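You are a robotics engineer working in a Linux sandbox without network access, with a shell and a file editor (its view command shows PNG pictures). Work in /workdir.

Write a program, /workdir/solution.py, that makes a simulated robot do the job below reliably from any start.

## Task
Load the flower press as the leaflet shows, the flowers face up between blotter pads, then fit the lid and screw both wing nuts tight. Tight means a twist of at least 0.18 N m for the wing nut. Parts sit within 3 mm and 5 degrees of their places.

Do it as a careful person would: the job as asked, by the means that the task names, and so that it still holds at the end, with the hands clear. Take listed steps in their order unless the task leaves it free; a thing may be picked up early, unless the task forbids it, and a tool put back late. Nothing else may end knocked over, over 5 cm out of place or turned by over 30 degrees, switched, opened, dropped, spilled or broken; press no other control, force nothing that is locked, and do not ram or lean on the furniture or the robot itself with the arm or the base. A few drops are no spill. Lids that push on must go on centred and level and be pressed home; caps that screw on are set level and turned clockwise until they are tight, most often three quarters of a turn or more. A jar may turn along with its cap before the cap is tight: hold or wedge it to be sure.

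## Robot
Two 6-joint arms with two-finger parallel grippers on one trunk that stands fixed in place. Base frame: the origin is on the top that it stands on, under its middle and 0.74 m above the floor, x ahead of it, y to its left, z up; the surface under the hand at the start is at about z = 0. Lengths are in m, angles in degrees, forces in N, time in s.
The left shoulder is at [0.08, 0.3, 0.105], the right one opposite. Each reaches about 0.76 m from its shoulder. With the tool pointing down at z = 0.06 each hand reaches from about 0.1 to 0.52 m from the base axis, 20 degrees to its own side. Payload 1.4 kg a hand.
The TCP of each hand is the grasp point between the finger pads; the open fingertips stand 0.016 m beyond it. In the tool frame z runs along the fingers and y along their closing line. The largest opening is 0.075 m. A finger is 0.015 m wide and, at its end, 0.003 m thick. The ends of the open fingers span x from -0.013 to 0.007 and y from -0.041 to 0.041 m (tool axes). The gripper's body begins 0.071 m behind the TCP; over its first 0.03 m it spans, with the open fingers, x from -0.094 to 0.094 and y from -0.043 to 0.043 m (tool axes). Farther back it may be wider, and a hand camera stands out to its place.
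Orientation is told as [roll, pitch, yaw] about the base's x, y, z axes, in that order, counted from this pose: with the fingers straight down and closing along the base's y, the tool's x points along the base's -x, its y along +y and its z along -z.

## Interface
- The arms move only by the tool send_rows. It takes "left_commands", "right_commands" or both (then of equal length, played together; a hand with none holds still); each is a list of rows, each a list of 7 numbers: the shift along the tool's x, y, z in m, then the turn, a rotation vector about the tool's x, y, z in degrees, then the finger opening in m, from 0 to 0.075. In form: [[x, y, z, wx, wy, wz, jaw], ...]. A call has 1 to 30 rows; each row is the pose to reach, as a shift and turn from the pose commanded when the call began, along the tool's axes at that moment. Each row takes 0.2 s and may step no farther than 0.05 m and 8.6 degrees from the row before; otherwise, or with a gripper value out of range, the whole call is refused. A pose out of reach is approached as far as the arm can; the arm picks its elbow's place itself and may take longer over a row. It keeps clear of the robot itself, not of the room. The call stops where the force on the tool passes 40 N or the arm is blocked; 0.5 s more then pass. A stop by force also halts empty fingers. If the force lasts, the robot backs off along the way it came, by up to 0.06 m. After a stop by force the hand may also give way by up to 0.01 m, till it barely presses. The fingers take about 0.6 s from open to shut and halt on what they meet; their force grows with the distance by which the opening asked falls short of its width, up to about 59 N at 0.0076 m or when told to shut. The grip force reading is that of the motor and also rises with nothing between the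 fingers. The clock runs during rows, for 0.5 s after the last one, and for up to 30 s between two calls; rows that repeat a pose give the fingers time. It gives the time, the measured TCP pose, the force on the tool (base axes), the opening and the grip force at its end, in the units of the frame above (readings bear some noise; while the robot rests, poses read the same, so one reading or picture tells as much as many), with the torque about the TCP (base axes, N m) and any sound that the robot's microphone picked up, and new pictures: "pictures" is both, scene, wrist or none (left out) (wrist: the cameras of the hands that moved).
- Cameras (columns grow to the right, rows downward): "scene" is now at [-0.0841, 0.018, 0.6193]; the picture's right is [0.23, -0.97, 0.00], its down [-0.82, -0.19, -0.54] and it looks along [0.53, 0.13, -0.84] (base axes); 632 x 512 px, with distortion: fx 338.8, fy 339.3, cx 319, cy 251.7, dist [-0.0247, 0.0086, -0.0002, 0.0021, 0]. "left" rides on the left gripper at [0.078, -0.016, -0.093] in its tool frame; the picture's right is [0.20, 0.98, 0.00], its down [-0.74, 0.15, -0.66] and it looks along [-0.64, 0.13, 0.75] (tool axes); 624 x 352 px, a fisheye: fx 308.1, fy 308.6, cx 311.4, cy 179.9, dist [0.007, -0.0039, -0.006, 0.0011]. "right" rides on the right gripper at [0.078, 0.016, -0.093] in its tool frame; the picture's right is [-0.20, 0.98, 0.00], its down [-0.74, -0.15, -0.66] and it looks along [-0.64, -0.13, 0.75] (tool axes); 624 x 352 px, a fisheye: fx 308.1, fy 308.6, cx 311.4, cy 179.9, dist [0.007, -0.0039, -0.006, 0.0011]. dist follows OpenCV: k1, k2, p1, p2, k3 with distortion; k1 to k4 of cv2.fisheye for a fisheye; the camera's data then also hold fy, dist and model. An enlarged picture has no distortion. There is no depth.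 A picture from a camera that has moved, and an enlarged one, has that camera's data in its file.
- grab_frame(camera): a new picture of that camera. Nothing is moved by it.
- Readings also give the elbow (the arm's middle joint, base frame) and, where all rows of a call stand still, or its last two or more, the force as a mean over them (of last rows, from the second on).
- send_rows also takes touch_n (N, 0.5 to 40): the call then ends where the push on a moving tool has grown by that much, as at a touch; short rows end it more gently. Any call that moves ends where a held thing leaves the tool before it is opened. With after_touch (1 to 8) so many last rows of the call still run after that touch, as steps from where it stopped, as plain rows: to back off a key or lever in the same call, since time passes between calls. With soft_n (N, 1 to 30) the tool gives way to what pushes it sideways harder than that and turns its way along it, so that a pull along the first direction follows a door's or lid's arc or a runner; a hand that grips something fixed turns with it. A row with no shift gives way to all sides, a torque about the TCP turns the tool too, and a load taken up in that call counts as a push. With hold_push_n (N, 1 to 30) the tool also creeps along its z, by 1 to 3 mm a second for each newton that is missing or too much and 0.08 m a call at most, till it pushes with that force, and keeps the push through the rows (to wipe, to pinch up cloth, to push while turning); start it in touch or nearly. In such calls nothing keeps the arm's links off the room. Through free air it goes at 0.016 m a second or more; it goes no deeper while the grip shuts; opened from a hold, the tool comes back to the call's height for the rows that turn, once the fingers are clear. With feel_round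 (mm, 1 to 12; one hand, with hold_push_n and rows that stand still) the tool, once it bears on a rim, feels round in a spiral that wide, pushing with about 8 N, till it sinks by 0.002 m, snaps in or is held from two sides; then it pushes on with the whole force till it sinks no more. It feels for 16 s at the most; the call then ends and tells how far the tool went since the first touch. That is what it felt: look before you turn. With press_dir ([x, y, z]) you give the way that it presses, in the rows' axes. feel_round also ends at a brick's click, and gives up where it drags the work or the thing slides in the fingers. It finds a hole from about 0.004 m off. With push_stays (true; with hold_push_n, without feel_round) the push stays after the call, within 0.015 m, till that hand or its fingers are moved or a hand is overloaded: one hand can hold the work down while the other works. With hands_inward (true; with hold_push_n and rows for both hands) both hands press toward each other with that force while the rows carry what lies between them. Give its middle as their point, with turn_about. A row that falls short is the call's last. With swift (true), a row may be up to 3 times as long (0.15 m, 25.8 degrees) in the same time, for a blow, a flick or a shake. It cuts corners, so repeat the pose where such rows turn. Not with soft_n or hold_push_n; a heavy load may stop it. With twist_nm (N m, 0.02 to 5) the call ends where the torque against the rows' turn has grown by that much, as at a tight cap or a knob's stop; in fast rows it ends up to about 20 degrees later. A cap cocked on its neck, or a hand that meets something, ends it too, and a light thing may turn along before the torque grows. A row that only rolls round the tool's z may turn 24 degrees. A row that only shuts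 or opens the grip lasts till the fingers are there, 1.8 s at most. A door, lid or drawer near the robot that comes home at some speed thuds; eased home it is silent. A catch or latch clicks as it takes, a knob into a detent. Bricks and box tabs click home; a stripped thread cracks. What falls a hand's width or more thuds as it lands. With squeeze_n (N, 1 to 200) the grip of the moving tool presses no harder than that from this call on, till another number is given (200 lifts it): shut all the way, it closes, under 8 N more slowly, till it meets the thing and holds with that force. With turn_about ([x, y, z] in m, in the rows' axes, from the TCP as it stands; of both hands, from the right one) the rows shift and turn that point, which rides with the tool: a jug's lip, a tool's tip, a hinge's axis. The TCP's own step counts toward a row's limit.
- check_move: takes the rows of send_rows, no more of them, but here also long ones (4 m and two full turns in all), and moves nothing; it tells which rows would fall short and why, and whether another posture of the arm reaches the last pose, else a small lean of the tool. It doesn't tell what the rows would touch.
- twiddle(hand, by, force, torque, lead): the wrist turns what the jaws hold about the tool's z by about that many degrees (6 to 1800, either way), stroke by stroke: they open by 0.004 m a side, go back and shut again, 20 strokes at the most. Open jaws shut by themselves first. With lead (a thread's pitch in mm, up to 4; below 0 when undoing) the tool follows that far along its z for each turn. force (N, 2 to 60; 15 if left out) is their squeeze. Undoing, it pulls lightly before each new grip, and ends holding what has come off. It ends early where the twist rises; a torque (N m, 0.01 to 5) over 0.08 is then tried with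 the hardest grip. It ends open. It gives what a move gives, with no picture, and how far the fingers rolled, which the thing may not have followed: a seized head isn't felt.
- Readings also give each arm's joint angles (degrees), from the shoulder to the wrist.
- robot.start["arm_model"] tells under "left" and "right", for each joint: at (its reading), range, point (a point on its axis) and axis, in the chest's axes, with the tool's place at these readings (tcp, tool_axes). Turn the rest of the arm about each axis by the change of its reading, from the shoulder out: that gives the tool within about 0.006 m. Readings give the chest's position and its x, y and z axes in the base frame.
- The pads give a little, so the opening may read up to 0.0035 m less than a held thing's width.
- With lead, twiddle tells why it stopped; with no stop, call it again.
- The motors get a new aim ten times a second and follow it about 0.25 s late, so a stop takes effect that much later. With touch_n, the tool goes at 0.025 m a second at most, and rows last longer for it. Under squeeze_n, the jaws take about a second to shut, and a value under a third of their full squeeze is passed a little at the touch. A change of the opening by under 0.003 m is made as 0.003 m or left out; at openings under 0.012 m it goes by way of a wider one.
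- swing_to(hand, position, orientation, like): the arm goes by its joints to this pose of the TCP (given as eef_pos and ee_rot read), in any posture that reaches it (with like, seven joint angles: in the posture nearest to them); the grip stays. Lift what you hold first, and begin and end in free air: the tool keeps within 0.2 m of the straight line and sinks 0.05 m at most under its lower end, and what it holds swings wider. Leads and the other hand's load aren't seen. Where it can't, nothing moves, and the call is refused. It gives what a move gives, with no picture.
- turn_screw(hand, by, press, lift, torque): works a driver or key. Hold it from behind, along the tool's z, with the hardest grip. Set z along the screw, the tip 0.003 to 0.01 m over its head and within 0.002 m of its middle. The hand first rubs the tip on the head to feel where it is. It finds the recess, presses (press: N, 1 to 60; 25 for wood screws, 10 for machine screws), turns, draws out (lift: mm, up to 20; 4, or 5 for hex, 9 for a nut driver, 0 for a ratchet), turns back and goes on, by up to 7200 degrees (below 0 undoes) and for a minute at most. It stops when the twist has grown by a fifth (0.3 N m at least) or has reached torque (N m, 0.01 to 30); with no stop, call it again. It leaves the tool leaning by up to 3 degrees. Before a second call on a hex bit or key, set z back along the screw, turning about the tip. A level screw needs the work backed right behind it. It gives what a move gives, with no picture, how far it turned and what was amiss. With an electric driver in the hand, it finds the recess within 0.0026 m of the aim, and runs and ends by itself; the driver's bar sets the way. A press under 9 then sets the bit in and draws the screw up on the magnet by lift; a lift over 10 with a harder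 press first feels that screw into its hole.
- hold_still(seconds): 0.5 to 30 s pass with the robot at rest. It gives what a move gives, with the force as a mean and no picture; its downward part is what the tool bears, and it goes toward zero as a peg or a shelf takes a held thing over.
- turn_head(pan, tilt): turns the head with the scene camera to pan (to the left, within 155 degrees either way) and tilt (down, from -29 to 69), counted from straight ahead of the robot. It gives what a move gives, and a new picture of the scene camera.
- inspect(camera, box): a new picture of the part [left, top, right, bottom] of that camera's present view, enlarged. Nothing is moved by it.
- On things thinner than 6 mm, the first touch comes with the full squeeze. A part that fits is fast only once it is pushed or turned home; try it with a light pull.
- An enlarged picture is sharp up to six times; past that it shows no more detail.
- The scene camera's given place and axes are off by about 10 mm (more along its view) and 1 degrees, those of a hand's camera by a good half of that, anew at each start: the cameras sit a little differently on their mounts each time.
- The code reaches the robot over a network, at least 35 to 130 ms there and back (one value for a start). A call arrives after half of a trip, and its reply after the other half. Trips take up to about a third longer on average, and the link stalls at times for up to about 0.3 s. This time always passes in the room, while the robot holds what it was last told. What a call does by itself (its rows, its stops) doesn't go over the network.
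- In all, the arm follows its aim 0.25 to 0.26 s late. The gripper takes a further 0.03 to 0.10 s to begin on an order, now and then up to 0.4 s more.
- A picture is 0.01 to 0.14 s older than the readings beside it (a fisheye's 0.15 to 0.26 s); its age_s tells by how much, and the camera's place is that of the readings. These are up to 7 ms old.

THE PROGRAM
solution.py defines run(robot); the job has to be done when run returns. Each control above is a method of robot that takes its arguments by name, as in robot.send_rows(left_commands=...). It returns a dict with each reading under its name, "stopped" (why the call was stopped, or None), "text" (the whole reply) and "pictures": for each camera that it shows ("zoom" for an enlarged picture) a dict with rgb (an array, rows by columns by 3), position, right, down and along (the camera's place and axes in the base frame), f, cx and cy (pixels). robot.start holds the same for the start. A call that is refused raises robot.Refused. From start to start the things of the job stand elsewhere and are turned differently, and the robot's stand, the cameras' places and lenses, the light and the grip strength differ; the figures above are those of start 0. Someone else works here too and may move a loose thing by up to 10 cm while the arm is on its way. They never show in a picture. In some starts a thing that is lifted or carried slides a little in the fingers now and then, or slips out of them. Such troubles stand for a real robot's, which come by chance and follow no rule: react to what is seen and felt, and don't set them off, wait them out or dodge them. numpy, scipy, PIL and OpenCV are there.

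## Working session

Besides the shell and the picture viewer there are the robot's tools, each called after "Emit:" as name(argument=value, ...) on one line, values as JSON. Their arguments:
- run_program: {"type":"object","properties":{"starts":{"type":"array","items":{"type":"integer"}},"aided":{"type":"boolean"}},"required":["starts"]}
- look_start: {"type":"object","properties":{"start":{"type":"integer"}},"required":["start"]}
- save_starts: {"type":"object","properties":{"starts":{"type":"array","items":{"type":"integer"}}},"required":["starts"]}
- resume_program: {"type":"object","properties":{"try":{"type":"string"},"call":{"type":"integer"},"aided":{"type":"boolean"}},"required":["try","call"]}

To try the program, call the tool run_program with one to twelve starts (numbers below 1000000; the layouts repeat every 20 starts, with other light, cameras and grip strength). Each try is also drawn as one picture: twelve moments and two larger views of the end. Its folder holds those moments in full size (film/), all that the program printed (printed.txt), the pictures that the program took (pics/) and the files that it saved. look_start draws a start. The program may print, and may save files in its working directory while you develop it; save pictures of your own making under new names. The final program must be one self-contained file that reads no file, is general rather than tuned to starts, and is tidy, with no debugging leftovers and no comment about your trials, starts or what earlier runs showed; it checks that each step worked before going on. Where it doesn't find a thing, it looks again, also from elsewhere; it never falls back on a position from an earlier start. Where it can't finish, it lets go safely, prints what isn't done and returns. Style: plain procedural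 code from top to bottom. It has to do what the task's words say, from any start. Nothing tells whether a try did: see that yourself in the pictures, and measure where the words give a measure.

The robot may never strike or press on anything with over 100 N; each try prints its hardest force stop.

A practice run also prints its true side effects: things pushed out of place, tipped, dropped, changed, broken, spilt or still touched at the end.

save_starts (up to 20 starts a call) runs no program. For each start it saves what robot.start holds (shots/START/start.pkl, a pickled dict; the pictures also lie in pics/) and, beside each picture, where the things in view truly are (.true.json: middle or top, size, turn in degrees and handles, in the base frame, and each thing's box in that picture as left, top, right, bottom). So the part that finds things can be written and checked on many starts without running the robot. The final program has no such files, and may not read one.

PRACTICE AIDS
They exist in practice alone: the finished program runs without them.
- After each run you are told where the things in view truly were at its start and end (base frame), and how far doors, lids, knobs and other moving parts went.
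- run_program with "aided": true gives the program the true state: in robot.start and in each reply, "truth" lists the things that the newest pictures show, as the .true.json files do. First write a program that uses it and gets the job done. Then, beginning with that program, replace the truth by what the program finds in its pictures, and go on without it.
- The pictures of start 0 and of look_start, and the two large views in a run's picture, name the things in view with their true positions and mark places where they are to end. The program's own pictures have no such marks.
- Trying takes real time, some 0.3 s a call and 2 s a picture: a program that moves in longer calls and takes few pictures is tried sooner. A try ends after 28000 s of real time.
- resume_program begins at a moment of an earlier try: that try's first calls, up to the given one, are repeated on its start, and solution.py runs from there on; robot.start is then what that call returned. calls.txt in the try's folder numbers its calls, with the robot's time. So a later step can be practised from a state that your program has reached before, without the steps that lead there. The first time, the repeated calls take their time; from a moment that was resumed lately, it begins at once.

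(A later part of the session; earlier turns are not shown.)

```bash
cd /workdir; cat src/00_head.py src/10_geom.py src/20_arm.py
```

```text
"""Loads the flower press as its leaflet shows, fits the lid and screws both wing nuts tight.

The arms' readings are off by some degrees, so the program first calibrates arms and cameras on the
parts, whose shapes it knows. The left hand then does the work at the press; the right hand passes
it the flowers that lie beyond its reach.
"""
from types import SimpleNamespace as Bag

import cv2
import numpy as np
from scipy.ndimage import gaussian_filter1d, map_coordinates
from scipy.optimize import least_squares, nnls
from scipy.spatial import cKDTree
from scipy.spatial.transform import Rotation

DEG = np.pi / 180
UP = np.array([0.0, 0.0, 1.0])

# The kit, in metres. Slabs are given as half length, half width and thickness.
LAYERS = ("yellow", "purple", "pink")
SLAB = {"base": (0.105, 0.040, 0.015), "pad": (0.100, 0.028, 0.006), "lid": (0.105, 0.029, 0.012)}
BOARD_TOP = 0.008
RESTING_TOP = {"base": 0.023, "pad": 0.022, "lid": 0.020}
BOLT_X, BOLT_R, BOLT_TOP, HOLE_R = 0.083, 0.003, 0.096, 0.0042
SPOT_PITCH, SPOT_R = 0.048, 0.02075
FLOWER_R, FLOWER_H, HEART_R, HEART_Z = 0.019, 0.009, 0.0052, 0.0073
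FLOWER_RINGS, BACK_RINGS = ((0.0194, 0.002), (0.01825, 0.0058)), ((0.0105, 0.009), (0.012, 0.007))
HUB_R, HUB_H, WING_HALF = 0.0073, 0.0085, 0.0015
WING = ((0.0074, 0.0018), (0.0134, 0.0045), (0.0165, 0.0131), (0.0163, 0.0166), (0.010, 0.0181), (0.0061, 0.0099))

# The robot.
JOINTS = [0, 1, 3, 4, 5, 6]
TIP = 0.016
FINGER_END = (0.0055, 0.002)
WRIST = (-0.0445, 0.0, -0.166)
HAND_CORNERS = np.array([(0, 0, TIP), (-0.094, 0, -0.071), (0.094, 0, -0.071)])
OPEN, FLOWER_JAW, NUT_JAW, WING_JAW = 0.075, 0.054, 0.046, 0.06
TRAVEL_Z = 0.128

# Friction and play are mastered by bringing each joint to rest from the same side, the way of RUN_UP.
RUN_UP = np.array([1.0, 1.0, 1.0, -1.0, 1.0, 1.0])
LEAD = np.array([0.7, 0.6, 0.5, 0.5, 0.8, 1.0]) * DEG
SHORT = np.array([0.03, 0.08, 0.05, 0.05, 0.05, 0.05]) * DEG
SIDEWAYS = np.array([True, False, False, False, True, True])

job = Bag()


class Trouble(Exception):
    """A step that could not be done."""


class Mishap(Exception):
    """An attempt that went wrong and may be made again."""


# ---------------------------------------------------------------- geometry

def spin(vector):
    return cv2.Rodrigues(np.array(vector, float))[0]


def spin_vector(R):
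    axis = np.array([R[2, 1] - R[1, 2], R[0, 2] - R[2, 0], R[1, 0] - R[0, 1]]) / 2
    sine, cosine = np.linalg.norm(axis), (R[0, 0] + R[1, 1] + R[2, 2] - 1) / 2
    if sine < 1e-4:
        return axis if cosine > 0 else cv2.Rodrigues(np.ascontiguousarray(R))[0].ravel()
    return axis * np.arctan2(sine, cosine) / sine


def pose(R=np.eye(3), p=(0, 0, 0)):
    T = np.eye(4)
    T[:3, :3], T[:3, 3] = R, p
    return T


def inverse(T):
    return pose(T[:3, :3].T, -T[:3, :3].T @ T[:3, 3])


def apply(T, points):
    return np.asarray(points, float) @ T[:3, :3].T + T[:3, 3]


def nudged(T, twist):
    """The pose shifted, and turned about its own origin, along the base's axes."""
    return pose(spin(twist[3:]) @ T[:3, :3], T[:3, 3] + twist[:3])


def gap(goal, T):
    return np.r_[goal[:3, 3] - T[:3, 3], spin_vector(goal[:3, :3] @ T[:3, :3].T)]


def raised(T, dz):
    return pose(T[:3, :3], T[:3, 3] + dz * UP)


def level(x, y, z, yaw):
    return pose(spin(yaw * UP), (x, y, z))


def heading(T):
    return np.arctan2(T[1, 0], T[0, 0])


def facing(T):
    """The way that a hand's camera faces."""
    return np.arctan2(-T[0, 1], T[1, 1])


def tilt(T):
    return np.arccos(min(1.0, abs(T[2, 2])))


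def wrap(angle, period=2 * np.pi):
    return (angle + period / 2) % period - period / 2


def unit(v):
    return v / (np.linalg.norm(v, axis=-1, keepdims=True) + 1e-12)


def apart(a, b):
    return float(np.hypot(a[0] - b[0], a[1] - b[1]))


def squared(axes):
    U, _, V = np.linalg.svd(np.array(axes, float).T)
    return U @ V


def hand_axes(yaw, lean=0.0, roll=0.0):
    """Fingers down, the hand's camera facing along yaw; lean swings the fingertips that way."""
    return spin(yaw * UP) @ spin([0, -lean, 0]) @ spin([roll, 0, 0]) @ np.diag([-1.0, 1.0, -1.0])


# ---------------------------------------------------------------- arms

# An arm's errors: joint offsets, sag for each metre of lever, the camera's twist, the stand's shift and tilt.
ERROR_MEAN = np.r_[np.zeros(6), np.array([1, 0, 4, 5]) * DEG, np.zeros(11)]
ERROR_SPREAD = np.r_[np.full(6, 2 * DEG), np.array([1, 1.5, 3, 3]) * DEG, np.full(3, 0.004), np.full(3, 0.8 * DEG),
                     np.full(3, 0.008), np.full(2, 1 * DEG)]
PLAY = np.array([0.2, 0, 0, 0.2, 0.2, 0.2]) * DEG


def make_arm(name, start):
    """An arm as it truly stands; its model is the arm as readings and commands take it."""
    given, chest = start["arm_model"][name], np.array(start["chest position"])
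    model = Bag(zero=np.array(given["at"])[JOINTS] * DEG, points=np.array(given["point"])[JOINTS] + chest,
                axes=unit(np.array(given["axis"])[JOINTS]),
                home=pose(squared(given["tool_axes"]), np.array(given["tcp"]) + chest))
    arm = Bag(name=name, model=model, zero=model.zero, limits=np.array(given["range"])[JOINTS] * DEG,
              command=model.home, motor=model.zero.copy(), slack=np.zeros(6),
              lag=np.array([[-0.6, -1.6, -1.2, -1.0, -0.9, -1.1], [0.55, 1.1, 1.1, 1.0, 1.0, 1.1]]) * DEG,
              mount=inverse(model.home) @ camera_pose(start["pictures"][name]),
              lens=lens_of(start["pictures"][name]), jaw=OPEN, width=OPEN, tint=None, reply={}, tips=[], in_step=True,
              parked=False, primed=False)
    set_errors(arm, ERROR_MEAN.copy())
    return arm


def stand(arm, errors):
    foot = pose(p=arm.model.points[0])
    return nudged(foot, np.r_[errors[16:21], 0]) @ inverse(foot)


def set_errors(arm, errors):
    T = stand(arm, errors)
    arm.errors, arm.home = errors, T @ arm.model.home
    arm.points, arm.axes = apply(T, arm.model.points), arm.model.axes @ T[:3, :3].T
    arm.eye = nudged(arm.mount, errors[10:16])


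def chain(arm, q):
    """The tool's pose at these joint angles, and each joint's place and axis."""
    R, p, places, axes = np.eye(3), np.zeros(3), [], []
    for point, axis, turn in zip(arm.points, arm.axes, q - arm.zero):
        places.append(R @ point + p)
        axes.append(R @ axis)
        R = R @ spin(axis * turn)
        p = places[-1] - R @ point
    return pose(R, p) @ arm.home, np.array(places), np.array(axes)


def jacobian(point, places, axes):
    return np.vstack([np.cross(axes, point - places).T, axes.T])


def solve(arm, T, seed):
    """The joint angles nearest to the seed that give this pose, or None."""
    q = seed.copy()
    for _ in range(40):
        here, places, axes = chain(arm, q)
        miss = gap(T, here)
        if np.abs(miss).max() < 2e-6:
            return q
        J = jacobian(here[:3, 3], places, axes)
        step = np.linalg.solve(J.T @ J + 1e-6 * np.eye(6), J.T @ miss)
        q += step * min(1.0, 0.4 / np.abs(step).max())
    return None


def bend(arm, q, errors):
    """By how much the links stand off their motors, play aside."""
    T, places, axes = chain(arm.model, q)
    lever = np.cross(axes[1:5], apply(T, (-0.02, 0, -0.06)) - places[1:5]) @ -UP
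    return errors[:6] + np.r_[0, errors[6:10] * lever, 0]


def links(arm, motor, slack, errors):
    return motor + bend(arm, motor, errors) + PLAY * slack


def posture(arm):
    return links(arm, arm.motor, arm.slack, arm.errors)


def tool(arm):
    """Where the tool truly is."""
    return chain(arm, posture(arm))[0]


def within_limits(arm, q, margin=2.5 * DEG):
    motor = q - arm.errors[:6]
    return bool(np.all(motor > arm.limits[:, 0] + margin) and np.all(motor < arm.limits[:, 1] - margin)
                and motor[2] > 24 * DEG)


def azimuth(arm, place):
    return np.arctan2(place[1] - arm.points[0][1], place[0] - arm.points[0][0])


def reach(arm, T, margin=2.5 * DEG):
    """The elbow-up posture for a pose of the tool, or None if the arm cannot take it."""
    wrist, camera = apply(T, [WRIST, (0.1, 0, -0.09)])
    if apart(wrist, arm.points[0]) < 0.145 + 0.2 * margin or apart(camera, arm.points[0]) < 0.075 + 0.2 * margin:
        return None
    way, sense = azimuth(arm, wrist), np.sign(arm.axes[[0, 5], 2])
    seed = np.array([way * sense[0], 0.3, 1.5, 1.3, np.pi / 2, wrap(facing(T) - way) * sense[1]])
    q = solve(arm, T, seed)
    return q if q is not None and within_limits(arm, q, margin) else None


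def in_reach(arm, poses):
    return [T for T in poses if reach(arm, T) is not None]


def leaned(arm, T, most, point=(0, 0, TIP), margin=2.5 * DEG):
    """The pose, leaned outward about a point of the tool no more than the arm needs; or None."""
    pivot = apply(T, point)
    axis = unit(np.cross(pivot - arm.points[0], UP))
    for lean in np.arange(0, most + 1e-6, 1.5 * DEG):
        R = spin(axis * lean) @ T[:3, :3]
        candidate = pose(R, pivot - R @ point)
        if reach(arm, candidate, margin) is not None:
            return candidate
    return None


def read_pose(reply, name):
    roll, pitch, yaw = np.array(reply[name + "_ee_rot"]) * DEG
    return pose(hand_axes(yaw, -pitch, roll), reply[name + "_eef_pos"])


def take_reading(arm, reply):
    rough = np.array(reply[arm.name + "_joint angles"])[JOINTS] * DEG
    picture = (reply.get("pictures") or {}).get(arm.name)
    read = camera_pose(picture) @ inverse(arm.mount) if picture else read_pose(reply, arm.name)
    motor = solve(arm.model, read, rough)
    if motor is None or np.abs(motor - rough).max() > 0.5 * DEG:
        motor = rough
    arm.slack = np.clip(arm.slack - (motor - arm.motor) / PLAY.max(), -1, 1)
    arm.motor, arm.width, arm.reply = motor, reply[arm.name + "_width"], reply


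def send(arm, commands, jaws=None, **options):
    """Plays joint commands as rows, with more rows between those that lie too far apart."""
    jaws = [arm.jaw] * len(commands) if jaws is None else jaws
    steps, last, arm.parked, arm.primed = [], arm.command, False, False
    for q, jaw in zip(commands, jaws):
        T = chain(arm.model, np.clip(q, arm.limits[:, 0] + 0.1 * DEG, arm.limits[:, 1] - 0.1 * DEG))[0]
        way = gap(T, last)
        turn = spin_vector(last[:3, :3].T @ T[:3, :3])
        widest = 23 if np.linalg.norm(way[:3]) < 1e-6 and np.hypot(*turn[:2]) < 1e-5 else 8.4
        count = int(max(np.linalg.norm(way[:3]) / 0.048, np.linalg.norm(turn) / (widest * DEG))) + 1
        steps += [(nudged(last, way * k / count), jaw) for k in range(1, count + 1)]
        last = T
    for first in range(0, len(steps), 30):
        rows, begin = [], arm.command
        for T, jaw in steps[first:first + 30]:
            local = inverse(arm.command) @ T
            rows.append([float(v) for v in (*local[:3, 3], *spin_vector(local[:3, :3]) / DEG, jaw)])
        extra = {k: v for k, v in options.items() if k != "pictures" or first + 30 >= len(steps)}
        reply = job.robot.send_rows(**{arm.name + "_commands": rows}, **extra)
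        arm.command, arm.jaw = T, jaw
        take_reading(arm, reply)
        if reply["stopped"] or any("out of reach" in key for key in reply):
            arm.command = nearest_on_way([begin] + [T for T, _ in steps[first:first + 30]], read_pose(reply, arm.name))
            arm.in_step = False
            return False
    return True


def nearest_on_way(way, T):
    """Where a stop leaves the command: on the rows' line, as far along as the tool got."""
    poses = [nudged(a, gap(b, a) * share) for a, b in zip(way, way[1:]) for share in np.linspace(0, 1, 11)]
    return min(poses, key=lambda P: np.linalg.norm(gap(P, T) * [1, 1, 1, 0.1, 0.1, 0.1]))


def get_in_step(arm):
    """After a stop, makes sure of the commanded pose by naming it outright. It needs free air."""
    if not arm.in_step:
        T = chain(arm.model, arm.motor + lag_along(arm, 0))[0]
        angles = Rotation.from_matrix(T[:3, :3] @ hand_axes(0)).as_euler("xyz", degrees=True)
        try:
            reply = job.robot.swing_to(hand=arm.name, position=T[:3, 3].tolist(), orientation=angles.tolist())
            take_reading(arm, reply)
            arm.command, arm.in_step = T, True
        except job.robot.Refused:
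            pass


def motor_for(arm, q, direction):
    """The motor angles that bring the links to q, coming along the direction."""
    return q - bend(arm, q - arm.errors[:6], arm.errors) + PLAY * direction


def lag_along(arm, direction):
    """How far a command must lead its motor to overcome friction; midway for a joint at rest."""
    return arm.lag.mean(0) + direction * (arm.lag[1] - arm.lag[0]) / 2


def commands_for(arm, path):
    """Joint commands that make the links follow a path in spite of friction and play."""
    commands, at, motor, direction = [], posture(arm), arm.motor, np.zeros(6)
    for q in path:
        moves = np.abs(q - at) > 0.08 * DEG
        direction = np.where(moves, np.sign(q - at), direction)
        motor = np.where(moves, motor_for(arm, q, direction), motor)
        at = np.where(moves, q, at)
        commands.append(motor + lag_along(arm, direction))
    return commands, motor, direction


def route(arm, start, goal, step):
    """Postures from one to another, with the tool on a straight line that bends round the arm's own foot."""
    a, b, foot = chain(arm, start)[0][:3, 3], chain(arm, goal)[0][:3, 3], arm.points[0]
    count = int(max(np.linalg.norm(b - a) / step, np.abs(goal - start).max() / (7.5 * DEG))) + 1
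    path, nearest = [], min(0.2, apart(a, foot), apart(b, foot))
    for share in np.arange(1, count + 1) / count:
        rough, place = start + share * (goal - start), a + share * (b - a)
        place += unit((place - foot) * [1, 1, 0]) * max(0, nearest - apart(place, foot))
        q = solve(arm, pose(chain(arm, rough)[0][:3, :3], place), rough)
        path.append(q if q is not None and within_limits(arm, q, 1.5 * DEG) else rough)
    return path


def run_up(arm, q):
    """Commands that back every joint off and bring it to q from the same side as always."""
    motor = motor_for(arm, q, RUN_UP)
    back = motor - RUN_UP * 0.9 * DEG + lag_along(arm, -RUN_UP)
    end = motor + lag_along(arm, RUN_UP)
    ramp = [end - RUN_UP * short * DEG for short in (0.9, 0.6, 0.3, 0, 0, 0)]
    return [back, back] + ramp + [motor + lag_along(arm, 0)], motor


def learn_lag(arm, motor, direction, rate):
    miss = np.clip(motor - arm.motor, -0.5 * DEG, 0.5 * DEG)
    arm.lag[0] += rate * miss * (direction < 0)
    arm.lag[1] += rate * miss * (direction > 0)


def posture_for(arm, T):
    q = reach(arm, T, 1.2 * DEG)
    if q is None:
        raise Mishap("the %s hand cannot reach %s" % (arm.name, T[:3, 3].round(3)))
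    return q


def play(arm, commands, jaw=None, **options):
    if not send(arm, commands, None if jaw is None else [jaw] * len(commands), **options):
        raise Mishap(arm.reply["stopped"] or "the %s hand fell short" % arm.name)


def path_through(arm, goals, step):
    postures = [posture(arm)] + [posture_for(arm, T) for T in goals]
    return [q for start, goal in zip(postures, postures[1:]) for q in route(arm, start, goal, step)]


def move(arm, goals, step=0.035, exact=False, **options):
    """Takes the tool through these poses. An exact move ends with a run-up, which needs free air."""
    path = path_through(arm, goals, step)
    if exact:
        ending, motor = run_up(arm, path[-1])
        play(arm, commands_for(arm, path[:-1])[0] + ending, **options)
        arm.slack, arm.primed = -RUN_UP, True
        learn_lag(arm, motor, RUN_UP, 0.6)
    else:
        commands, motor, direction = commands_for(arm, path)
        play(arm, commands + [commands[-1]] * 2 + [motor + lag_along(arm, 0)], **options)


def above(arm, goal, rise):
    """A pose over the goal from which every joint comes to it the way of the run-up."""
    q = posture_for(arm, goal)
    lead = RUN_UP * (q - posture_for(arm, raised(goal, rise)))
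    return chain(arm, q - RUN_UP * np.maximum(lead, LEAD))[0]


def glide(arm, way):
    """Turns the joints on by these angles the way of the run-up, first those that move the tool sideways."""
    way = np.where(way > 0.04 * DEG, way, 0)
    motor, commands = arm.motor, []
    for part in (way * SIDEWAYS, way * ~SIDEWAYS) if way.max() > DEG else (way,):
        motor, last = motor + RUN_UP * part, np.minimum(part, 0.9 * DEG)
        shares = np.linspace(1, 0, int(np.ceil((part - last).max() / DEG)) + 1)[1:]
        shorts = [last + share * (part - last) for share in shares]
        shorts += [np.minimum(last, short * DEG) for short in (0.6, 0.3) if short * DEG < last.max()] + [0, 0, 0]
        commands += [motor + lag_along(arm, RUN_UP * (part > 0)) - RUN_UP * short for short in shorts]
    play(arm, commands + [motor + lag_along(arm, 0)])
    arm.primed = True
    if np.abs(motor - arm.motor).max() < 0.7 * DEG:
        learn_lag(arm, motor, RUN_UP * (way > 0), 0.4)


def approach(arm, goal, tolerance, rise=0.012, point=(0, 0, TIP), span=0.02):
    """Brings a point that rides with the tool down to its goal; span is the lever on which yaw counts."""
    weights, work, q = np.array([1, 1, 0.7, 0.015, 0.015, span]), pose(p=point), posture_for(arm, goal)
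    for attempt in range(5):
        if attempt or not arm.primed or min(RUN_UP * (q - posture(arm))) < -0.05 * DEG:
            lift = goal[2, 3] + rise - tool(arm)[2, 3]
            move(arm, [raised(tool(arm), lift)] * int(lift > 0.004) + [above(arm, goal, rise)], 0.006, exact=True)
        step = RUN_UP * (motor_for(arm, q, RUN_UP) - arm.motor) - SHORT
        for glides in range(6):
            glide(arm, step)
            T, places, axes = chain(arm, posture(arm))
            miss = weights * gap(goal @ work, T @ work)
            dbg("   glide", (step / DEG).round(2), mm(miss / weights))
            if miss[2] < (-0.003 if glides else -0.007) or glides and np.hypot(*miss[:2]) > 0.005:
                raise Mishap("the hand has met something")
            if np.linalg.norm(miss) < tolerance:
                return
            J = weights[:, None] * jacobian((T @ work)[:3, 3], places, axes) * RUN_UP
            step = nnls(np.vstack([J, np.diag([0.03, 0.06, 0.06, 0.02, 0.015, 0.005])]), np.r_[miss, np.zeros(6)])[0]
            step[step < 0.045 * DEG] = 0
            if np.linalg.norm(J @ step - miss) > min(0.8 * np.linalg.norm(miss), 1.2 * tolerance):
                break
        if np.linalg.norm(miss) < tolerance * (1.25 + 0.25 * attempt):
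            return
    if np.linalg.norm(miss) > 3.5 * tolerance:
        raise Mishap("the hand would not come to its place")


def way_up(arm, T, z):
    """Poses that lift the tool to a height; straight up for as long as the arm can."""
    radial = (T[:3, 3] - arm.points[0]) * [1, 1, 0]
    easier, pull, way = unit(radial) * np.sign(0.25 - np.linalg.norm(radial)), 0.0, []
    for dz in np.linspace(0, z - T[2, 3], max(0, int((z - T[2, 3]) / 0.028 + 0.85)) + 1)[1:]:
        for more in np.arange(0, 0.12, 0.008):
            lifted = pose(T[:3, :3], T[:3, 3] + dz * UP + (pull + more) * easier)
            if reach(arm, lifted) is not None:
                way, pull = way + [lifted], pull + more
                break
    return way


def travel(arm, goal, height=None, **options):
    """Goes up, across and down to the goal."""
    height = job.travel_z if height is None else height
    move(arm, way_up(arm, tool(arm), height) + way_up(arm, goal, height)[::-1] + [goal], **options)


def set_jaw(arm, opening, **options):
    """Opens or shuts the fingers with the arm at rest."""
    take_reading(arm, job.robot.send_rows(**{arm.name + "_commands": [[0.0] * 6 + [opening]] * 2}, **options))
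    arm.jaw = opening
    return arm.width


def park(arm):
    """Takes the hand to its own side, out of the scene camera's way and above what lies there."""
    foot = arm.points[0] * [1, 1, 0]
    goal = (pose(hand_axes(35 * DEG), foot + (0.10, 0.20, job.travel_z)) if arm is job.left
            else pose(hand_axes(-15 * DEG, 15 * DEG), foot + (0.30, -0.09, 0.19)))
    if not arm.parked:
        travel(arm, goal, step=0.04)
        arm.parked = True
```

```bash
cd /workdir; cat src/70_flowers.py src/90_run.py; cat tmp/epilogue.py
```

```text
# ---------------------------------------------------------------- flowers

LYING = (0.006, 0.006, 0.005, 20 * DEG, 20 * DEG, 1e-3)
LEVEL = (0.004, 0.004, 0.0002, 0.5 * DEG, 0.5 * DEG, 1e-3)
LAID = (0.004, 0.004, 0.0003, 10 * DEG, 10 * DEG, 1e-3)
PINCHED = (0.004, 0.004, 0.001, 8 * DEG, 8 * DEG, 1e-3)
FLOWER_MIDDLE = np.array([0, 0, FLOWER_H / 2])
FLOWER_SQUEEZE = 3
LEANS = np.arange(0, 31, 5) * DEG
SCOOP_LEAN, FLIP_LEAN, SCOOP_AHEAD = 40 * DEG, -65 * DEG, (-0.0012, 0, 0.001)


def is_scooping(T):
    return tilt(T) > (LEANS[-1] + SCOOP_LEAN) / 2


def hide_bolts(view, above_z):
    for x in (-BOLT_X, BOLT_X):
        hide(view, apply(job.press, box_corners(0.0035, 0.0035, above_z - RESTING_TOP["base"],
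                                                BOLT_TOP - RESTING_TOP["base"]) + (x, 0, 0)))


def flower_view(arm, T):
    view = hand_view(arm, box_corners(0.04, 0.04, -0.008, 0.015) + T[:3, 3])
    hide_bolts(view, T[2, 3] + FLOWER_H)
    return view


def see_flower(arm, colour, T, spread):
    """Fits a loose flower near this pose in a close picture from a hand."""
    view = flower_view(arm, T)
    near = spots(view, colour, T[:3, 3], (0.022, 0.022), T[2, 3] + 0.005, 0.017, 0.3)
    fit = fit_flower(view, colour, pose(T[:3, :3], np.r_[near[0].p[:2], T[2, 3]]), spread) if near else None
    keep("flower", view, T0=T, T=fit and fit.T, colour=colour)
    if fit:
        dbg("see", colour, "%.2f %.2f" % (fit.cover, fit.snug), fit.face_down, fit.anchored, mm(gap(fit.T, T)[:3]), mm(fit.T[:3, 3]), "tilt %.0f" % (tilt(fit.T) / DEG))
    if fit is None or fit.cover < 0.8 or fit.snug < (0.4 if fit.anchored else 0.6):
        raise Mishap("the flower is no longer where it was")
    z = min((0, BOARD_TOP, RESTING_TOP["lid"], RESTING_TOP["pad"], job.top), key=lambda z: abs(z - fit.T[2, 3]))
    if tilt(fit.T) < 8 * DEG and abs(z - fit.T[2, 3]) < 0.0035 and not is_scooping(tool(arm)):
        fit.T = fit_flower(view, colour, pose(p=np.r_[fit.T[:2, 3], z]), LEVEL).T
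    return fit


def flower_in_hand(arm, colour, hold):
    """Looks how the held flower, which the fingers squash a little, sits in the hand now."""
    if arm.width < 0.02:
        raise Mishap("the flower slipped out")
    T, across = tool(arm) @ hold, hold[1, :3]
    view = flower_view(arm, T)
    fit = fit_flower(view, colour, T, PINCHED, np.eye(3) - np.outer(across, across) * (1 - arm.width / FLOWER_R / 2))
    keep("heldflower", view, T0=T, T=fit.T, colour=colour, hold=hold, width=arm.width)
    dbg("in hand %.2f %.2f" % (fit.cover, fit.snug), fit.face_down, fit.anchored, mm(gap(fit.T, T)))
    return inverse(tool(arm)) @ fit.T if fit.cover > 0.75 and fit.snug > (0.3 if fit.anchored else 0.6) else hold


def flower_grip(arm, flower, T, face_down=False):
    """The way in which a hand takes a flower: a tilted one across its slope, one face down with a far lean."""
    tilted, middle, now = tilt(T) > 8 * DEG, apply(T, FLOWER_MIDDLE), facing(tool(arm))
    tip_z = max(BOARD_TOP + 0.0005, middle[2] - 0.003) if tilted else T[2, 3] + 0.002
    close, failures = apart(tool(arm)[:3, 3], middle) < 0.04, failures_at(middle, arm.name)

    def dislike(yaw):
        slope = abs(T[:3, 2] @ (-np.sin(yaw), np.cos(yaw), 0)) * tilted
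        return (12 * slope + 0.5 * close * abs(wrap(yaw - now)) + 0.6 * failures
                + 0.2 * min(failures, 1) * np.cos(2 * yaw + 2 * failures))

    if face_down and not tilted:
        scoop = easiest_grip(arm, middle, tip_z - 0.0007, FLOWER_JAW, [SCOOP_LEAN], flower, dislike)
        if scoop is not None and scoop.cost < 5:
            scoop.T = scoop.T @ pose(p=SCOOP_AHEAD)
            return scoop
    return easiest_grip(arm, middle, tip_z, FLOWER_JAW, LEANS, flower, dislike)


def look_at_flower(arm, flower):
    """Takes the hand over a flower; gives the flower's fit and the pose in which to take it."""
    fit = Bag(T=pose(p=flower.p - FLOWER_MIDDLE), face_down=False)
    for looks in range(4):
        grip = flower_grip(arm, flower, fit.T, fit.face_down)
        if grip is None:
            raise Mishap("the flower lies out of reach")
        if looks == 3 or looks and np.linalg.norm(gap(grip.T, tool(arm))[3:]) < 12 * DEG:
            return fit, grip.T
        travel(arm, above(arm, grip.T, 0.03), None if apart(tool(arm)[:3, 3], flower.p) > 0.04 else 0,
               exact=True, jaw=FLOWER_JAW)
        fit = see_flower(arm, flower.kind, fit.T, LAID if flower.p[2] > job.top else LYING)
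        flower.p = apply(fit.T, FLOWER_MIDDLE)


def pinch_flower(arm, T):
    """Shuts the fingers lightly on a flower; gives its pose in the hand."""
    width = set_jaw(arm, 0.0, squeeze_n=FLOWER_SQUEEZE)
    dbg("width", width, arm.reply[arm.name + "_grasp_force"])
    if not 0.026 < width < 0.042:
        raise Mishap("the flower was not gripped")
    hold = inverse(tool(arm)) @ T
    hold[1, 3] -= apply(hold, FLOWER_MIDDLE)[1]
    return hold


def flower_goal(hold, place, R):
    """The tool's pose, with these axes, in which the held flower hangs just over a place."""
    rim = apply(hold, np.vstack([ring(0.017, 0), ring(0.017, FLOWER_H)]))
    lowest = (np.vstack([rim, box_corners(0.005, 0.02, 0, TIP)]) @ R.T)[:, 2].min()
    return pose(R, np.r_[place[:2] - (R @ apply(hold, FLOWER_MIDDLE))[:2], place[2] + 0.0012 - lowest])


def set_flower_down(arm, colour, hold, place, R, tolerance):
    """Carries the held flower to a place, with the hand's axes R, and lets it go there."""
    carry(arm, above(arm, flower_goal(hold, place, R), 0.018))
    hold = flower_in_hand(arm, colour, hold)
    approach(arm, flower_goal(hold, place, R), tolerance)
    set_jaw(arm, FLOWER_JAW - 0.004)
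    move(arm, [raised(tool(arm), 0.02)], 0.008)


def pass_flower(arm, colour, hold):
    """Lays the held flower flat on the board where the left hand can take it straight."""
    place, goal = place_to_unload(arm)
    set_flower_down(arm, colour, hold, place, goal[:3, :3], 0.002)
    job.things.append(Bag(kind=colour, p=place + FLOWER_MIDDLE, score=1.0))


def fetch_flower(flower, place):
    """Brings a flower to its place on the pad, or first to where the left hand can take it straight.

    Tells whether the pad is to be looked at again.
    """
    grips = [flower_grip(arm, flower, pose(p=flower.p - FLOWER_MIDDLE)) for arm in job.arms]
    grips = grips[:1] if flower.p[2] > job.top and grips[0] else grips
    arm = min(filter(None, grips), default=Bag(arm=job.left),
              key=lambda grip: grip.cost + 0.3 * (grip.arm is job.right)).arm
    dbg("flower", flower.kind, flower.p, "%.2f" % flower.score, arm.name, [g and round(float(g.cost), 1) for g in grips], len(job.things))
    try:
        park(job.right if arm is job.left else job.left)
        fit, grip = look_at_flower(arm, flower)
        approach(arm, grip, 0.0009 if is_scooping(grip) else 0.0014, 0.014)
        hold = pinch_flower(arm, fit.T)
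        job.things = [thing for thing in job.things if thing is not flower]
        if arm is job.left and tilt(hold) < 6 * DEG and tilt(grip) < 3 * DEG and not fit.face_down:
            set_flower_down(arm, flower.kind, hold, place, hand_axes(heading(job.press)), 0.0007)
            return True
        if is_scooping(grip):
            tip_over(arm, FLIP_LEAN, FLOWER_R)
            park(arm)
        else:
            pass_flower(arm, flower.kind, hold)
        return flower.p[2] > job.top
    except Mishap as mishap:
        dbg("MISHAP", mishap)
        job.failures.append((flower.p, arm.name))
        job.things = [thing for thing in job.things if thing is not flower]
        put_aside(arm)
        return True


def look_at_layer(colour):
    """Looks at the top pad; gives the places that are still empty and the flowers that lie amiss."""
    view, top = look_at_press(), raised(job.press, job.stack)
    near = [spot.p for spot in spots(view, colour, top[:3, 3], (0.12, 0.12), top[2, 3] + 0.005, 0.017, 0.45)
            if np.all(np.abs(apply(inverse(top), spot.p)[:2]) < SLAB["pad"][:2])]
    bare = Bag(**vars(view))
    for p in near:
        hide(bare, flower_cloud() * 1.1 + p - FLOWER_MIDDLE)
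    pad = fit_top(bare, "pad")
    dbg("pad %.2f" % pad.share, pad.count, mm(gap(pad.T, top)))
    if pad.share > 0.6:
        top = nudged(top, gap(pad.T, top) * (0.5, 0.5, 1, 0, 0, 0.5))
    places = [apply(top, (k * SPOT_PITCH, 0, 0)) for k in (-1, 1, 0)]
    job.top, job.layer, strays = top[2, 3], [], []
    hide_bolts(view, job.top + FLOWER_H)
    for p in near:
        fit = fit_flower(view, colour, pose(p=np.r_[p[:2], job.top]), LAID)
        flower = Bag(kind=colour, p=apply(fit.T, FLOWER_MIDDLE), score=1.0)
        off = min(apart(flower.p, place) for place in places)
        dbg("  laid %.2f %.2f" % (fit.cover, fit.snug), fit.face_down, fit.anchored, mm(apply(inverse(top), flower.p)[:2]), "tilt %.0f" % (tilt(fit.T) / DEG))
        if off < 0.0018 and tilt(fit.T) < 18 * DEG and not fit.face_down:
            job.layer.append(flower)
        elif off < 0.015 or fit.cover > 0.75 and not failures_at(flower.p) > 2:
            strays.append(flower)
    job.wanted[colour] = 3 - len(job.layer)
    return [place for place in places if all(apart(flower.p, place) > 0.01 for flower in job.layer)], strays


def add_flowers(colour):
    """Lays three flowers of a colour on the top pad, and sets right any that lie amiss."""
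    changed = True
    for _ in attempts(24, "the %s flowers could not all be laid" % colour):
        try:
            if changed:
                empty, strays = look_at_layer(colour)
            if not empty:
                return
            if strays:
                job.things += strays
                fetch_flower(strays[0], min(empty, key=lambda place: apart(place, strays[0].p)))
                job.things = [thing for thing in job.things if all(thing is not stray for stray in strays)]
            else:
                changed = fetch_flower(find_thing(colour), empty[0])
        except Mishap as mishap:
            dbg("MISHAP outer", mishap)
            for arm in job.arms:
                back_off(arm)


# ---------------------------------------------------------------- the job

def take_stock():
    """Notes where the kit lies, once the arms are calibrated."""
    job.stack, job.top, job.top_kind = 0.0, RESTING_TOP["base"], "base"
    job.layer, job.things, job.nuts_on, job.failures = [], [], {}, []
    job.wanted = {**{colour: 3 for colour in LAYERS}, "nut": 2}
    base, lid = (next(mark.T for mark in job.marks if mark.kind == kind) for kind in ("base", "lid"))
    set_press(base)
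    job.slabs = {"lid": [lid], "pad": [fit.T for fit in find_slabs(scene_view, "pad", 4, [base, lid])]}
    places = np.array([T[:2, 3] for T in [base, lid, *job.slabs["pad"]]])
    job.back = places[:, 0].max() + 0.047, places[:, 1].min() - 0.25
    survey(scene_view)
    map_board()


def get_ready(robot):
    set_up(robot)
    first_survey()
    calibrate()
    take_stock()


def check_press():
    """Makes sure that the lid lies level on the full stack, with a nut down on each end and no flower outside."""
    view = look_at_press()
    for side, nut in job.nuts_on.items():
        see_nut(view, level(*bolt_tip(side)[:2], nut.z, 0), THREADED, floors=[nut.z])
    fit = fit_top(view, "lid")
    dbg("end lid %.2f" % fit.share, mm(gap(fit.T, raised(job.press, job.stack))))
    if fit.share < 0.6 or tilt(fit.T) > 4 * DEG:
        raise Trouble("the lid does not lie level")
    hide(view, apply(job.press, box_corners(0.105, 0.02, job.stack, job.stack + 0.02)))
    if any(spots(view, colour, job.press[:3, 3], (0.12, 0.12), BOARD_TOP + 0.005, 0.017, 0.5) for colour in LAYERS):
        raise Trouble("a flower has come out of the press")


def withdraw():
    """Lets go of everything and takes both hands clear."""
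    for arm in getattr(job, "arms", ()):
        try:
            if not arm.parked:
                back_off(arm)
                park(arm)
        except (Mishap, job.robot.Refused):
            print("The %s hand could not be taken all the way aside." % arm.name)


def run(robot):
    steps = [("finding the kit", get_ready, robot)]
    for colour in LAYERS:
        steps += [("the pad under the %s flowers" % colour, add_slab, "pad"),
                  ("the %s flowers" % colour, add_flowers, colour)]
    steps += [("the top pad", add_slab, "pad"), ("the lid", add_slab, "lid"), ("the wing nuts", add_nuts),
              ("the last check", check_press)]
    for index, (_, step, *arguments) in enumerate(steps):
        try:
            step(*arguments)
        except (Trouble, Mishap, robot.Refused) as trouble:
            print("Stopped: %s. Not done: %s." % (trouble, ", ".join(name for name, *_ in steps[index:])))
            break
    else:
        print("The press is loaded and both wing nuts are tight.")
    withdraw()


# ---------------------------------------------------------------- development log
import os, pickle, time, traceback
_T0, _F, _NV = time.time(), [None], [0]
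class Rec:
    def __init__(s,robot):
        s.r=robot; s.start=robot.start; s.Refused=robot.Refused; s.n=0; s.log=[]
    def __getattr__(s,name):
        f=getattr(s.r,name)
        def g(**kw):
            r=f(**kw); s.n+=1
            s.log.append((s.n,name,kw,{k:v for k,v in r.items() if k not in('pictures','text')}))
            if r.get('stopped'): dbg('!! call',s.n,name,r.get('stopped'))
            return r
        return g
def dbg(*a):
    if _F[0] is None: _F[0]=open('dbg.txt','a')
    print('[%d %ds]'%(getattr(getattr(job,'robot',None),'n',0),time.time()-_T0),*a,file=_F[0],flush=True)
def checkpoint(name):
    pickle.dump((job.robot.n,{k:v for k,v in vars(job).items() if k!='robot'}),open('ck_%s.pkl'%name,'wb')); dbg('CHECKPOINT',name)
def keep(tag,view,**kw):
    os.makedirs('views',exist_ok=True); _NV[0]+=1
    d={k:v for k,v in vars(view).items() if k in('lens','T')}; d['rgb']=(view.rgb-4).astype(np.uint8); d['clear']=view.clear>0.5
    d['tint']=(float(np.log(view.rgb[0,0,0]/view.rgb[0,0,1])-view.red[0,0]),float(np.log(view.rgb[0,0,1]/view.rgb[0,0,2])-view.yellow[0,0]))
    pickle.dump((d,kw),open('views/%04d_%03d_%s.pkl'%(job.robot.n,_NV[0],tag),'wb'))
def mm(g): return (np.asarray(g)*np.r_[[1000]*3,[1/DEG]*3][:len(g)]).round(2)
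def _spy(name,fn):
    f=globals()[name]
    def g(*a,**k):
        r=f(*a,**k); fn(r,*a,**k); return r
    globals()[name]=g
_spy('take_stock',lambda r:(dbg('misfit',np.sort(job.misfit)[-6:].round(1),'median %.1f'%np.median(job.misfit)),checkpoint('cal')))
_spy('add_slab',lambda r,kind:checkpoint('%s%d'%(kind,round(job.stack*1000))))
_spy('add_flowers',lambda r,colour:checkpoint('%s_%d'%(colour,job.robot.n)))
_sd=screw_down
def screw_down(side,z):
    dbg('SCREW',side,'%.1f'%(z*1000)); _sd(side,z); checkpoint('nut_%d'%job.robot.n)
_run=run
def run(robot):
    np.set_printoptions(precision=4,suppress=True,linewidth=200)
    R=Rec(robot)
    try: _run(R)
    except Exception: dbg(traceback.format_exc()); print(traceback.format_exc()[-300:])
    pickle.dump(R.log,open('log.pkl','wb')); dbg('end cpu',time.process_time())
```

```bash
cd /workdir; for s in 28 21 22 32 34 33 27 20 24 25 29 37; do echo "== $s"; grep -E "\] (width|flower )" runs/035_start$s/dbg.txt | awk '{ if ($3=="flower") printf "%s/%s ", $4, ($0 ~ /right/ ? "R":"L"); else printf "%s %.1f(%s) | ", $1, $4*1000, $5 }'; echo; done
```

```text
== 28
[51 55.3(21.6) | yellow/L [70 31.8(6.0) | yellow/R [85 31.8(3.1) | yellow/L [98 31.8(3.2) | yellow/R [114 31.5(2.9) | yellow/L [128 31.1(4.3) | [142 55.3(20.6) | purple/L [164 30.8(4.3) | purple/R [181 32.2(2.2) | purple/L [193 32.2(10.0) | purple/L [204 30.8(4.2) | purple/R [219 31.8(3.3) | purple/R [237 32.5(2.6) | purple/L [252 32.2(2.2) | [265 55.3(21.1) | pink/R [301 32.5(3.8) | pink/R [323 32.5(3.2) | pink/L [334 33.6(1.9) | pink/R [347 31.8(3.0) | pink/L [360 32.5(9.0) | pink/L pink/R [388 31.5(9.8) | pink/L [400 31.8(3.7) | [417 55.3(21.2) | [444 57.7(21.9) | [464 13.6() | [504 12.9() | [512 12.9() | [520 12.9() | [530 12.9() | [538 12.9() | [548 12.9() | [556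 12.9() | [570 13.6() | [594 12.9() | [600 12.9() | [606 12.9() | [612 12.9() | [618 12.9() | [624 12.9() | [637 12.9() | [652 12.9() | [663 12.9() | [676 12.9() | [689 12.9() | [704 12.9() | [717 12.9() | [730 12.9() | [743 12.9() | [768 12.9() | [781 12.9() | [789 12.9() | [801 12.9() | [816 12.9() | [833 12.9() | 
== 21
[49 55.2(23.4) | yellow/L [70 31.1(3.0) | yellow/R [85 31.6(1.7) | yellow/R [96 31.5(3.0) | yellow/L [110 31.6(2.1) | yellow/L [127 31.5(3.5) | [142 55.2(23.8) | purple/L [160 31.4(4.6) | purple/L [174 32.8(2.8) | purple/R [190 29.8(4.4) | purple/L [202 30.9(3.5) | [214 55.2(24.5) | pink/R [235 31.4(2.5) | pink/L [248 31.9(2.8) | pink/R [261 30.7(3.3) | pink/L [275 32.1(4.9) | pink/R [302 30.0(9.1) | pink/L [316 31.6(1.9) | [329 55.2(24.1) | [347 57.5(26.0) | [374 13.9() | [394 12.7() | [402 12.7() | [410 12.7() | [418 12.7() | [426 12.7() | [434 12.7() | [446 13.9() | [462 12.7() | [470 12.9() | [476 13.0() | [482 13.0() | [488 12.9() | [499 12.9() | [512 12.7() | [523 12.9() | [536 12.7() | [547 13.0() | [560 12.7() | [571 13.0() | [582 12.7() | [595 12.9() | [608 12.9() | [621 12.9() | [634 12.7() | [649 12.7() | [662 12.9() | [675 12.9() | [693 12.9() | 
== 22
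[50 55.1(23.1) | yellow/L [69 29.5(6.3) | yellow/L [82 30.6(5.5) | yellow/R [100 0.0(39.6) | yellow/R [115 32.0(3.9) | yellow/L [127 31.0(5.0) | [143 55.1(22.9) | purple/L [162 32.0(2.8) | purple/L [175 31.7(1.1) | purple/R [189 27.7(16.2) | purple/L [201 32.0(2.8) | [215 55.1(23.5) | pink/L [237 31.0(4.0) | pink/R [255 32.4(1.0) | pink/R [268 31.7(4.3) | pink/L [280 31.0(6.6) | pink/L [295 32.4(3.2) | [314 55.4(22.9) | [331 57.6(24.7) | [355 13.7() | [385 13.0() | [393 13.0() | [401 13.0() | [413 13.7() | [433 13.0() | [441 13.0() | [447 13.0() | [453 13.0() | [459 13.0() | [472 13.0() | [483 13.0() | [494 13.0() | [505 13.0() | [518 13.0() | [529 13.0() | [542 13.0() | [553 13.0() | [564 13.0() | [587 13.0() | [600 13.0() | [613 13.0() | [626 13.0() | [639 13.0() | [652 13.0() | [665 13.0() | [678 13.0() | [693 13.0() | [706 13.0() | [726 13.0() | 
== 32
[50 55.3(24.2) | yellow/L [73 30.8(3.4) | yellow/L [88 31.1(4.6) | yellow/L [101 31.8(3.0) | yellow/L yellow/R [126 32.5(1.5) | yellow/L yellow/L [146 31.8(3.7) | yellow/L [161 30.8(5.2) | [173 54.9(24.1) | purple/L [193 33.6(2.4) | purple/R [209 31.1(2.9) | purple/L [222 31.8(3.0) | purple/R [236 32.2(3.1) | purple/L [249 29.0(13.2) | purple/L [264 30.1(3.4) | purple/L [275 32.9(2.8) | [286 55.3(24.4) | pink/L [305 31.1(3.1) | pink/L [321 31.8(2.4) | pink/L [333 31.5(2.7) | pink/R [349 31.8(2.9) | pink/L [362 31.1(4.5) | [376 55.3(23.5) | [398 57.7(26.2) | [421 13.6() | [441 12.9() | [449 12.9() | [459 12.9() | [467 12.9() | [479 12.9() | [493 13.6() | [512 12.9() | [520 12.9() | [528 12.9() | [534 12.9() | [540 12.9() | [546 12.9() | [554 12.9() | [565 12.9() | [576 12.9() | [589 12.9() | [602 12.9() | [617 12.9() | [628 12.9() | [639 12.9() | [650 12.9() | [663 12.9() | [676 12.9() | [689 12.9() | [702 12.9() | [715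 12.9() | [732 12.9() | 
== 34
[50 55.4(21.4) | yellow/L [69 33.7(1.7) | yellow/R [83 32.0(3.8) | yellow/L [95 32.3(1.8) | yellow/R [117 31.6(3.5) | yellow/L [130 32.0(3.6) | [141 55.1(22.3) | purple/L [173 31.6(3.5) | purple/L [187 30.9(4.3) | purple/R [200 32.0(4.0) | purple/L [213 32.0(4.0) | [226 55.4(21.2) | pink/R [254 32.0(4.3) | pink/L [266 31.6(4.9) | pink/R [281 32.3(2.6) | pink/L [295 33.0(2.8) | pink/R [311 32.3(3.5) | pink/L [324 30.3(6.5) | pink/L [336 29.9(5.6) | pink/L [352 32.6(2.5) | [369 55.4(21.4) | [387 57.5(22.6) | [422 13.6() | [441 12.9() | [453 13.6() | [466 12.9() | [474 12.9() | [482 12.9() | [488 12.9() | [496 12.9() | [507 12.9() | [518 12.9() | [531 12.9() | [542 12.9() | [553 12.9() | [564 12.9() | [579 12.9() | [590 12.9() | [605 12.9() | [618 12.9() | [631 12.9() | [646 12.9() | [661 12.9() | [674 12.9() | [687 12.9() | [700 12.9() | [713 12.9() | [728 12.9() | [741 12.9() | [754 12.9() | [772 12.9() | 
== 33
[51 55.2(20.9) | yellow/L [75 33.8(1.7) | yellow/R [88 31.7(3.8) | yellow/R [98 31.5(3.3) | yellow/L [110 32.3(7.8) | yellow/L [125 30.7(4.1) | [136 55.0(20.4) | purple/L [161 31.1(3.1) | purple/L [174 31.5(11.6) | purple/R [193 30.9(4.3) | purple/L [204 30.9(7.1) | [216 55.2(20.9) | pink/R [241 31.5(3.6) | pink/L [253 30.7(12.1) | pink/R [268 32.1(2.0) | pink/L [280 31.5(1.6) | pink/R [300 31.7(3.1) | pink/L [312 34.2(1.4) | pink/L [335 31.7(3.0) | [348 55.2(21.1) | [367 57.5(23.3) | [388 13.7() | [405 12.8() | [413 12.8() | [426 12.8() | [434 12.8() | [442 12.8() | [450 12.8() | [465 13.7() | [489 12.8() | [497 12.8() | [505 12.8() | [511 12.8() | [517 12.8() | [523 12.8() | [536 12.8() | [547 12.8() | [560 12.8() | [571 12.8() | [584 12.8() | [595 12.8() | [608 12.8() | [621 12.8() | [636 12.8() | [651 12.8() | [664 12.8() | [679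 12.8() | [692 12.8() | [707 12.8() | [726 12.8() | 
== 27
[49 55.4(21.4) | yellow/L [88 33.3(10.8) | yellow/R [105 31.7(2.7) | yellow/R [117 32.6(2.5) | yellow/L [130 31.0(4.9) | yellow/L [144 31.0(3.9) | [157 55.4(22.1) | purple/L [176 31.0(3.7) | purple/R [194 32.3(2.4) | purple/L [208 30.4(4.6) | purple/L [223 32.3(4.8) | purple/R [241 32.0(3.0) | purple/L [254 31.0(5.4) | purple/L [266 30.7(4.3) | [278 55.4(22.0) | pink/L [298 33.9(1.6) | pink/L [311 31.7(3.4) | pink/R [330 32.0(3.2) | pink/L [343 31.7(3.1) | [356 55.4(22.6) | [385 57.6(24.8) | [410 13.8() | [442 12.8() | [455 13.8() | [504 12.8() | [510 12.8() | [516 12.8() | [522 12.8() | [535 12.8() | [546 13.1() | [559 12.8() | [570 13.1() | [583 12.8() | [596 12.8() | [607 12.8() | [632 12.8() | [647 12.8() | [670 13.1() | [685 12.8() | [698 12.8() | [711 13.1() | [726 12.8() | [739 13.1() | [754 12.8() | [769 12.8() | [782 13.1() | [797 12.8() | [810 13.1() | [825 12.8() | [840 12.8() | [857 12.8() | [874 13.1() | 
== 20
[51 55.3(20.9) | yellow/L [72 30.2(4.3) | yellow/L [83 32.7(10.5) | yellow/L [101 31.5(3.1) | yellow/R [117 30.5(5.7) | yellow/L [131 32.7(1.9) | [142 55.3(21.5) | purple/L [168 29.3(5.7) | purple/R [192 32.0(3.6) | purple/L [206 31.7(2.6) | purple/R [224 31.6(2.9) | purple/L [237 31.4(6.1) | purple/L [248 31.2(4.0) | [260 55.3(20.9) | pink/R [281 32.3(1.7) | pink/L [294 32.7(2.3) | pink/R [311 31.8(2.1) | pink/L [325 32.4(2.7) | pink/R [344 31.5(3.0) | pink/L [357 32.0(4.2) | [373 55.3(21.3) | [402 57.6(22.8) | [429 13.8() | [443 12.8() | [451 12.8() | [459 12.8() | [467 12.8() | [483 13.8() | [501 12.9() | [509 12.9() | [515 12.9() | [523 12.8() | [531 12.8() | [539 12.8() | [550 12.8() | [561 12.8() | [574 12.8() | [585 12.8() | [596 12.8() | [609 12.8() | [620 12.9() | [635 12.8() | [652 13.0()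 | [667 12.8() | [680 12.8() | [695 12.8() | [710 13.0() | [733 12.8() | [753 12.8() | [768 12.8() | 
== 24
[50 55.1(23.2) | yellow/L [78 31.6(9.8) | yellow/R [94 31.6(2.7) | yellow/L [107 31.9(3.0) | yellow/L [120 30.2(5.5) | yellow/R [143 31.6(3.1) | yellow/L [162 32.7(10.1) | [183 55.1(23.8) | purple/L [209 33.5(1.5) | purple/R [225 32.1(3.4) | purple/L [239 31.6(3.1) | purple/R [252 32.7(8.0) | purple/L [267 30.8(4.4) | [279 55.1(23.5) | pink/L [306 31.3(3.5) | pink/L [319 31.9(2.8) | pink/R [337 30.8(5.1) | pink/L [351 34.3(1.8) | [369 55.4(22.1) | [398 57.5(24.9) | [424 13.8() | [452 12.7() | [460 13.0() | [468 13.0() | [476 12.7() | [484 12.7() | [494 12.7() | [507 13.8() | [524 13.0() | [532 13.0() | [538 13.0() | [548 13.0() | [556 13.0() | [567 13.0() | [582 12.7() | [593 13.0() | [608 12.7() | [621 13.2() | [640 12.7() | [653 13.0() | [670 12.7() | [699 13.0() | [714 12.7() | [728 13.0() | [753 13.0() | [770 13.0() | [801 12.7() | [826 12.7() | [840 13.0() | [855 12.7() | [874 13.0() | 
== 25
[50 55.2(21.4) | yellow/L [70 30.1(6.3) | yellow/L [86 31.2(3.8) | yellow/R [102 32.8(3.2) | yellow/R [112 32.1(2.8) | yellow/L [123 31.9(3.5) | yellow/L [139 29.7(5.1) | [150 55.2(20.9) | purple/L [170 31.9(3.6) | purple/L [185 32.6(14.8) | purple/L [197 31.9(4.8) | purple/R [211 33.0(2.8) | purple/L [225 32.6(2.6) | [238 55.2(21.6) | pink/L [261 30.8(4.3) | pink/R [276 31.9(4.2) | pink/L [290 31.9(3.9) | pink/R [314 31.7(3.8) | pink/L [326 32.3(3.3) | [339 55.2(21.8) | [357 57.6(22.1) | [407 13.6() | [436 13.0() | [446 12.8() | [454 12.8() | [462 13.0() | [470 12.8() | [482 13.6() | [525 13.0() | [533 12.8() | [541 13.0() | [549 13.0() | [557 12.8() | [563 13.0() | [576 13.0() | [587 13.0() | [600 13.0() | [611 13.0() | [622 12.8() | [633 13.0() | [644 13.0() | [657 13.0()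 | [668 13.0() | [681 13.0() | [698 13.0() | [711 13.0() | [724 12.8() | [737 13.0() | [750 13.0() | [765 13.0() | [788 12.8() | 
== 29
[51 55.1(23.3) | yellow/L [68 32.0(2.2) | yellow/L [85 32.0(3.7) | yellow/R [100 32.2(4.7) | yellow/L [114 32.5(2.3) | yellow/R [132 31.7(2.9) | yellow/L [144 32.5(3.1) | [159 55.1(23.2) | purple/L [181 32.8(3.3) | purple/L [195 31.2(4.7) | purple/R [212 31.7(4.2) | purple/L [225 32.0(4.0) | [242 55.1(23.3) | pink/R [270 32.5(2.1) | pink/L [284 33.0(3.1) | pink/R [298 31.7(4.6) | pink/L [311 30.4(5.7) | pink/R [328 31.7(4.9) | pink/L [341 33.8(12.1) | [354 55.1(22.9) | [373 57.7(26.2) | [395 13.8() | [419 13.0() | [425 13.0() | [433 13.0() | [439 13.0() | [450 13.8() | [468 13.0() | [476 13.0() | [484 13.0() | [490 13.0() | [496 13.0() | [504 13.0() | [510 13.0() | [523 13.0() | [534 13.0() | [545 13.0() | [556 13.0() | [567 13.0() | [578 13.0() | [589 13.0() | [600 13.0() | [623 13.0() | [656 12.7() | [669 13.0() | [676 13.0() | [689 13.0() | [702 13.0() | [715 13.0() | [728 13.0() | [741 13.0() | [759 13.0() | 
== 37
[50 55.4(23.6) | yellow/L [70 33.5(1.1) | yellow/R [83 32.8(2.2) | yellow/L [96 32.8(2.6) | yellow/R [110 31.6(3.6) | yellow/R yellow/L [129 31.6(2.8) | yellow/L [140 32.4(2.1) | [154 55.0(22.7) | purple/L purple/L [188 30.8(3.6) | purple/L [204 31.2(4.6) | purple/L [216 32.0(2.2) | purple/R [230 32.0(2.7) | purple/L [243 32.0(4.0) | [259 55.4(23.5) | pink/L [282 31.2(5.3) | pink/L [297 31.2(4.2) | pink/R [314 30.8(3.7) | pink/L [328 31.6(3.1) | [342 55.4(24.3) | [370 57.7(25.6) | [394 13.7() | [410 12.9() | [420 12.9() | [428 12.9() | [436 12.9() | [448 13.7() | [469 12.9() | [477 12.9() | [485 12.9() | [493 12.9() | [501 12.9() | [509 12.9() | [517 12.9() | [530 12.9() | [543 12.9() | [556 12.9() | [567 12.9() | [582 12.9()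 | [597 12.9() | [610 12.9() | [625 12.9() | [642 12.9() | [657 12.9() | [672 12.9() | [685 12.9() | [700 12.9() | [715 12.9() | [735 12.9() | 
```

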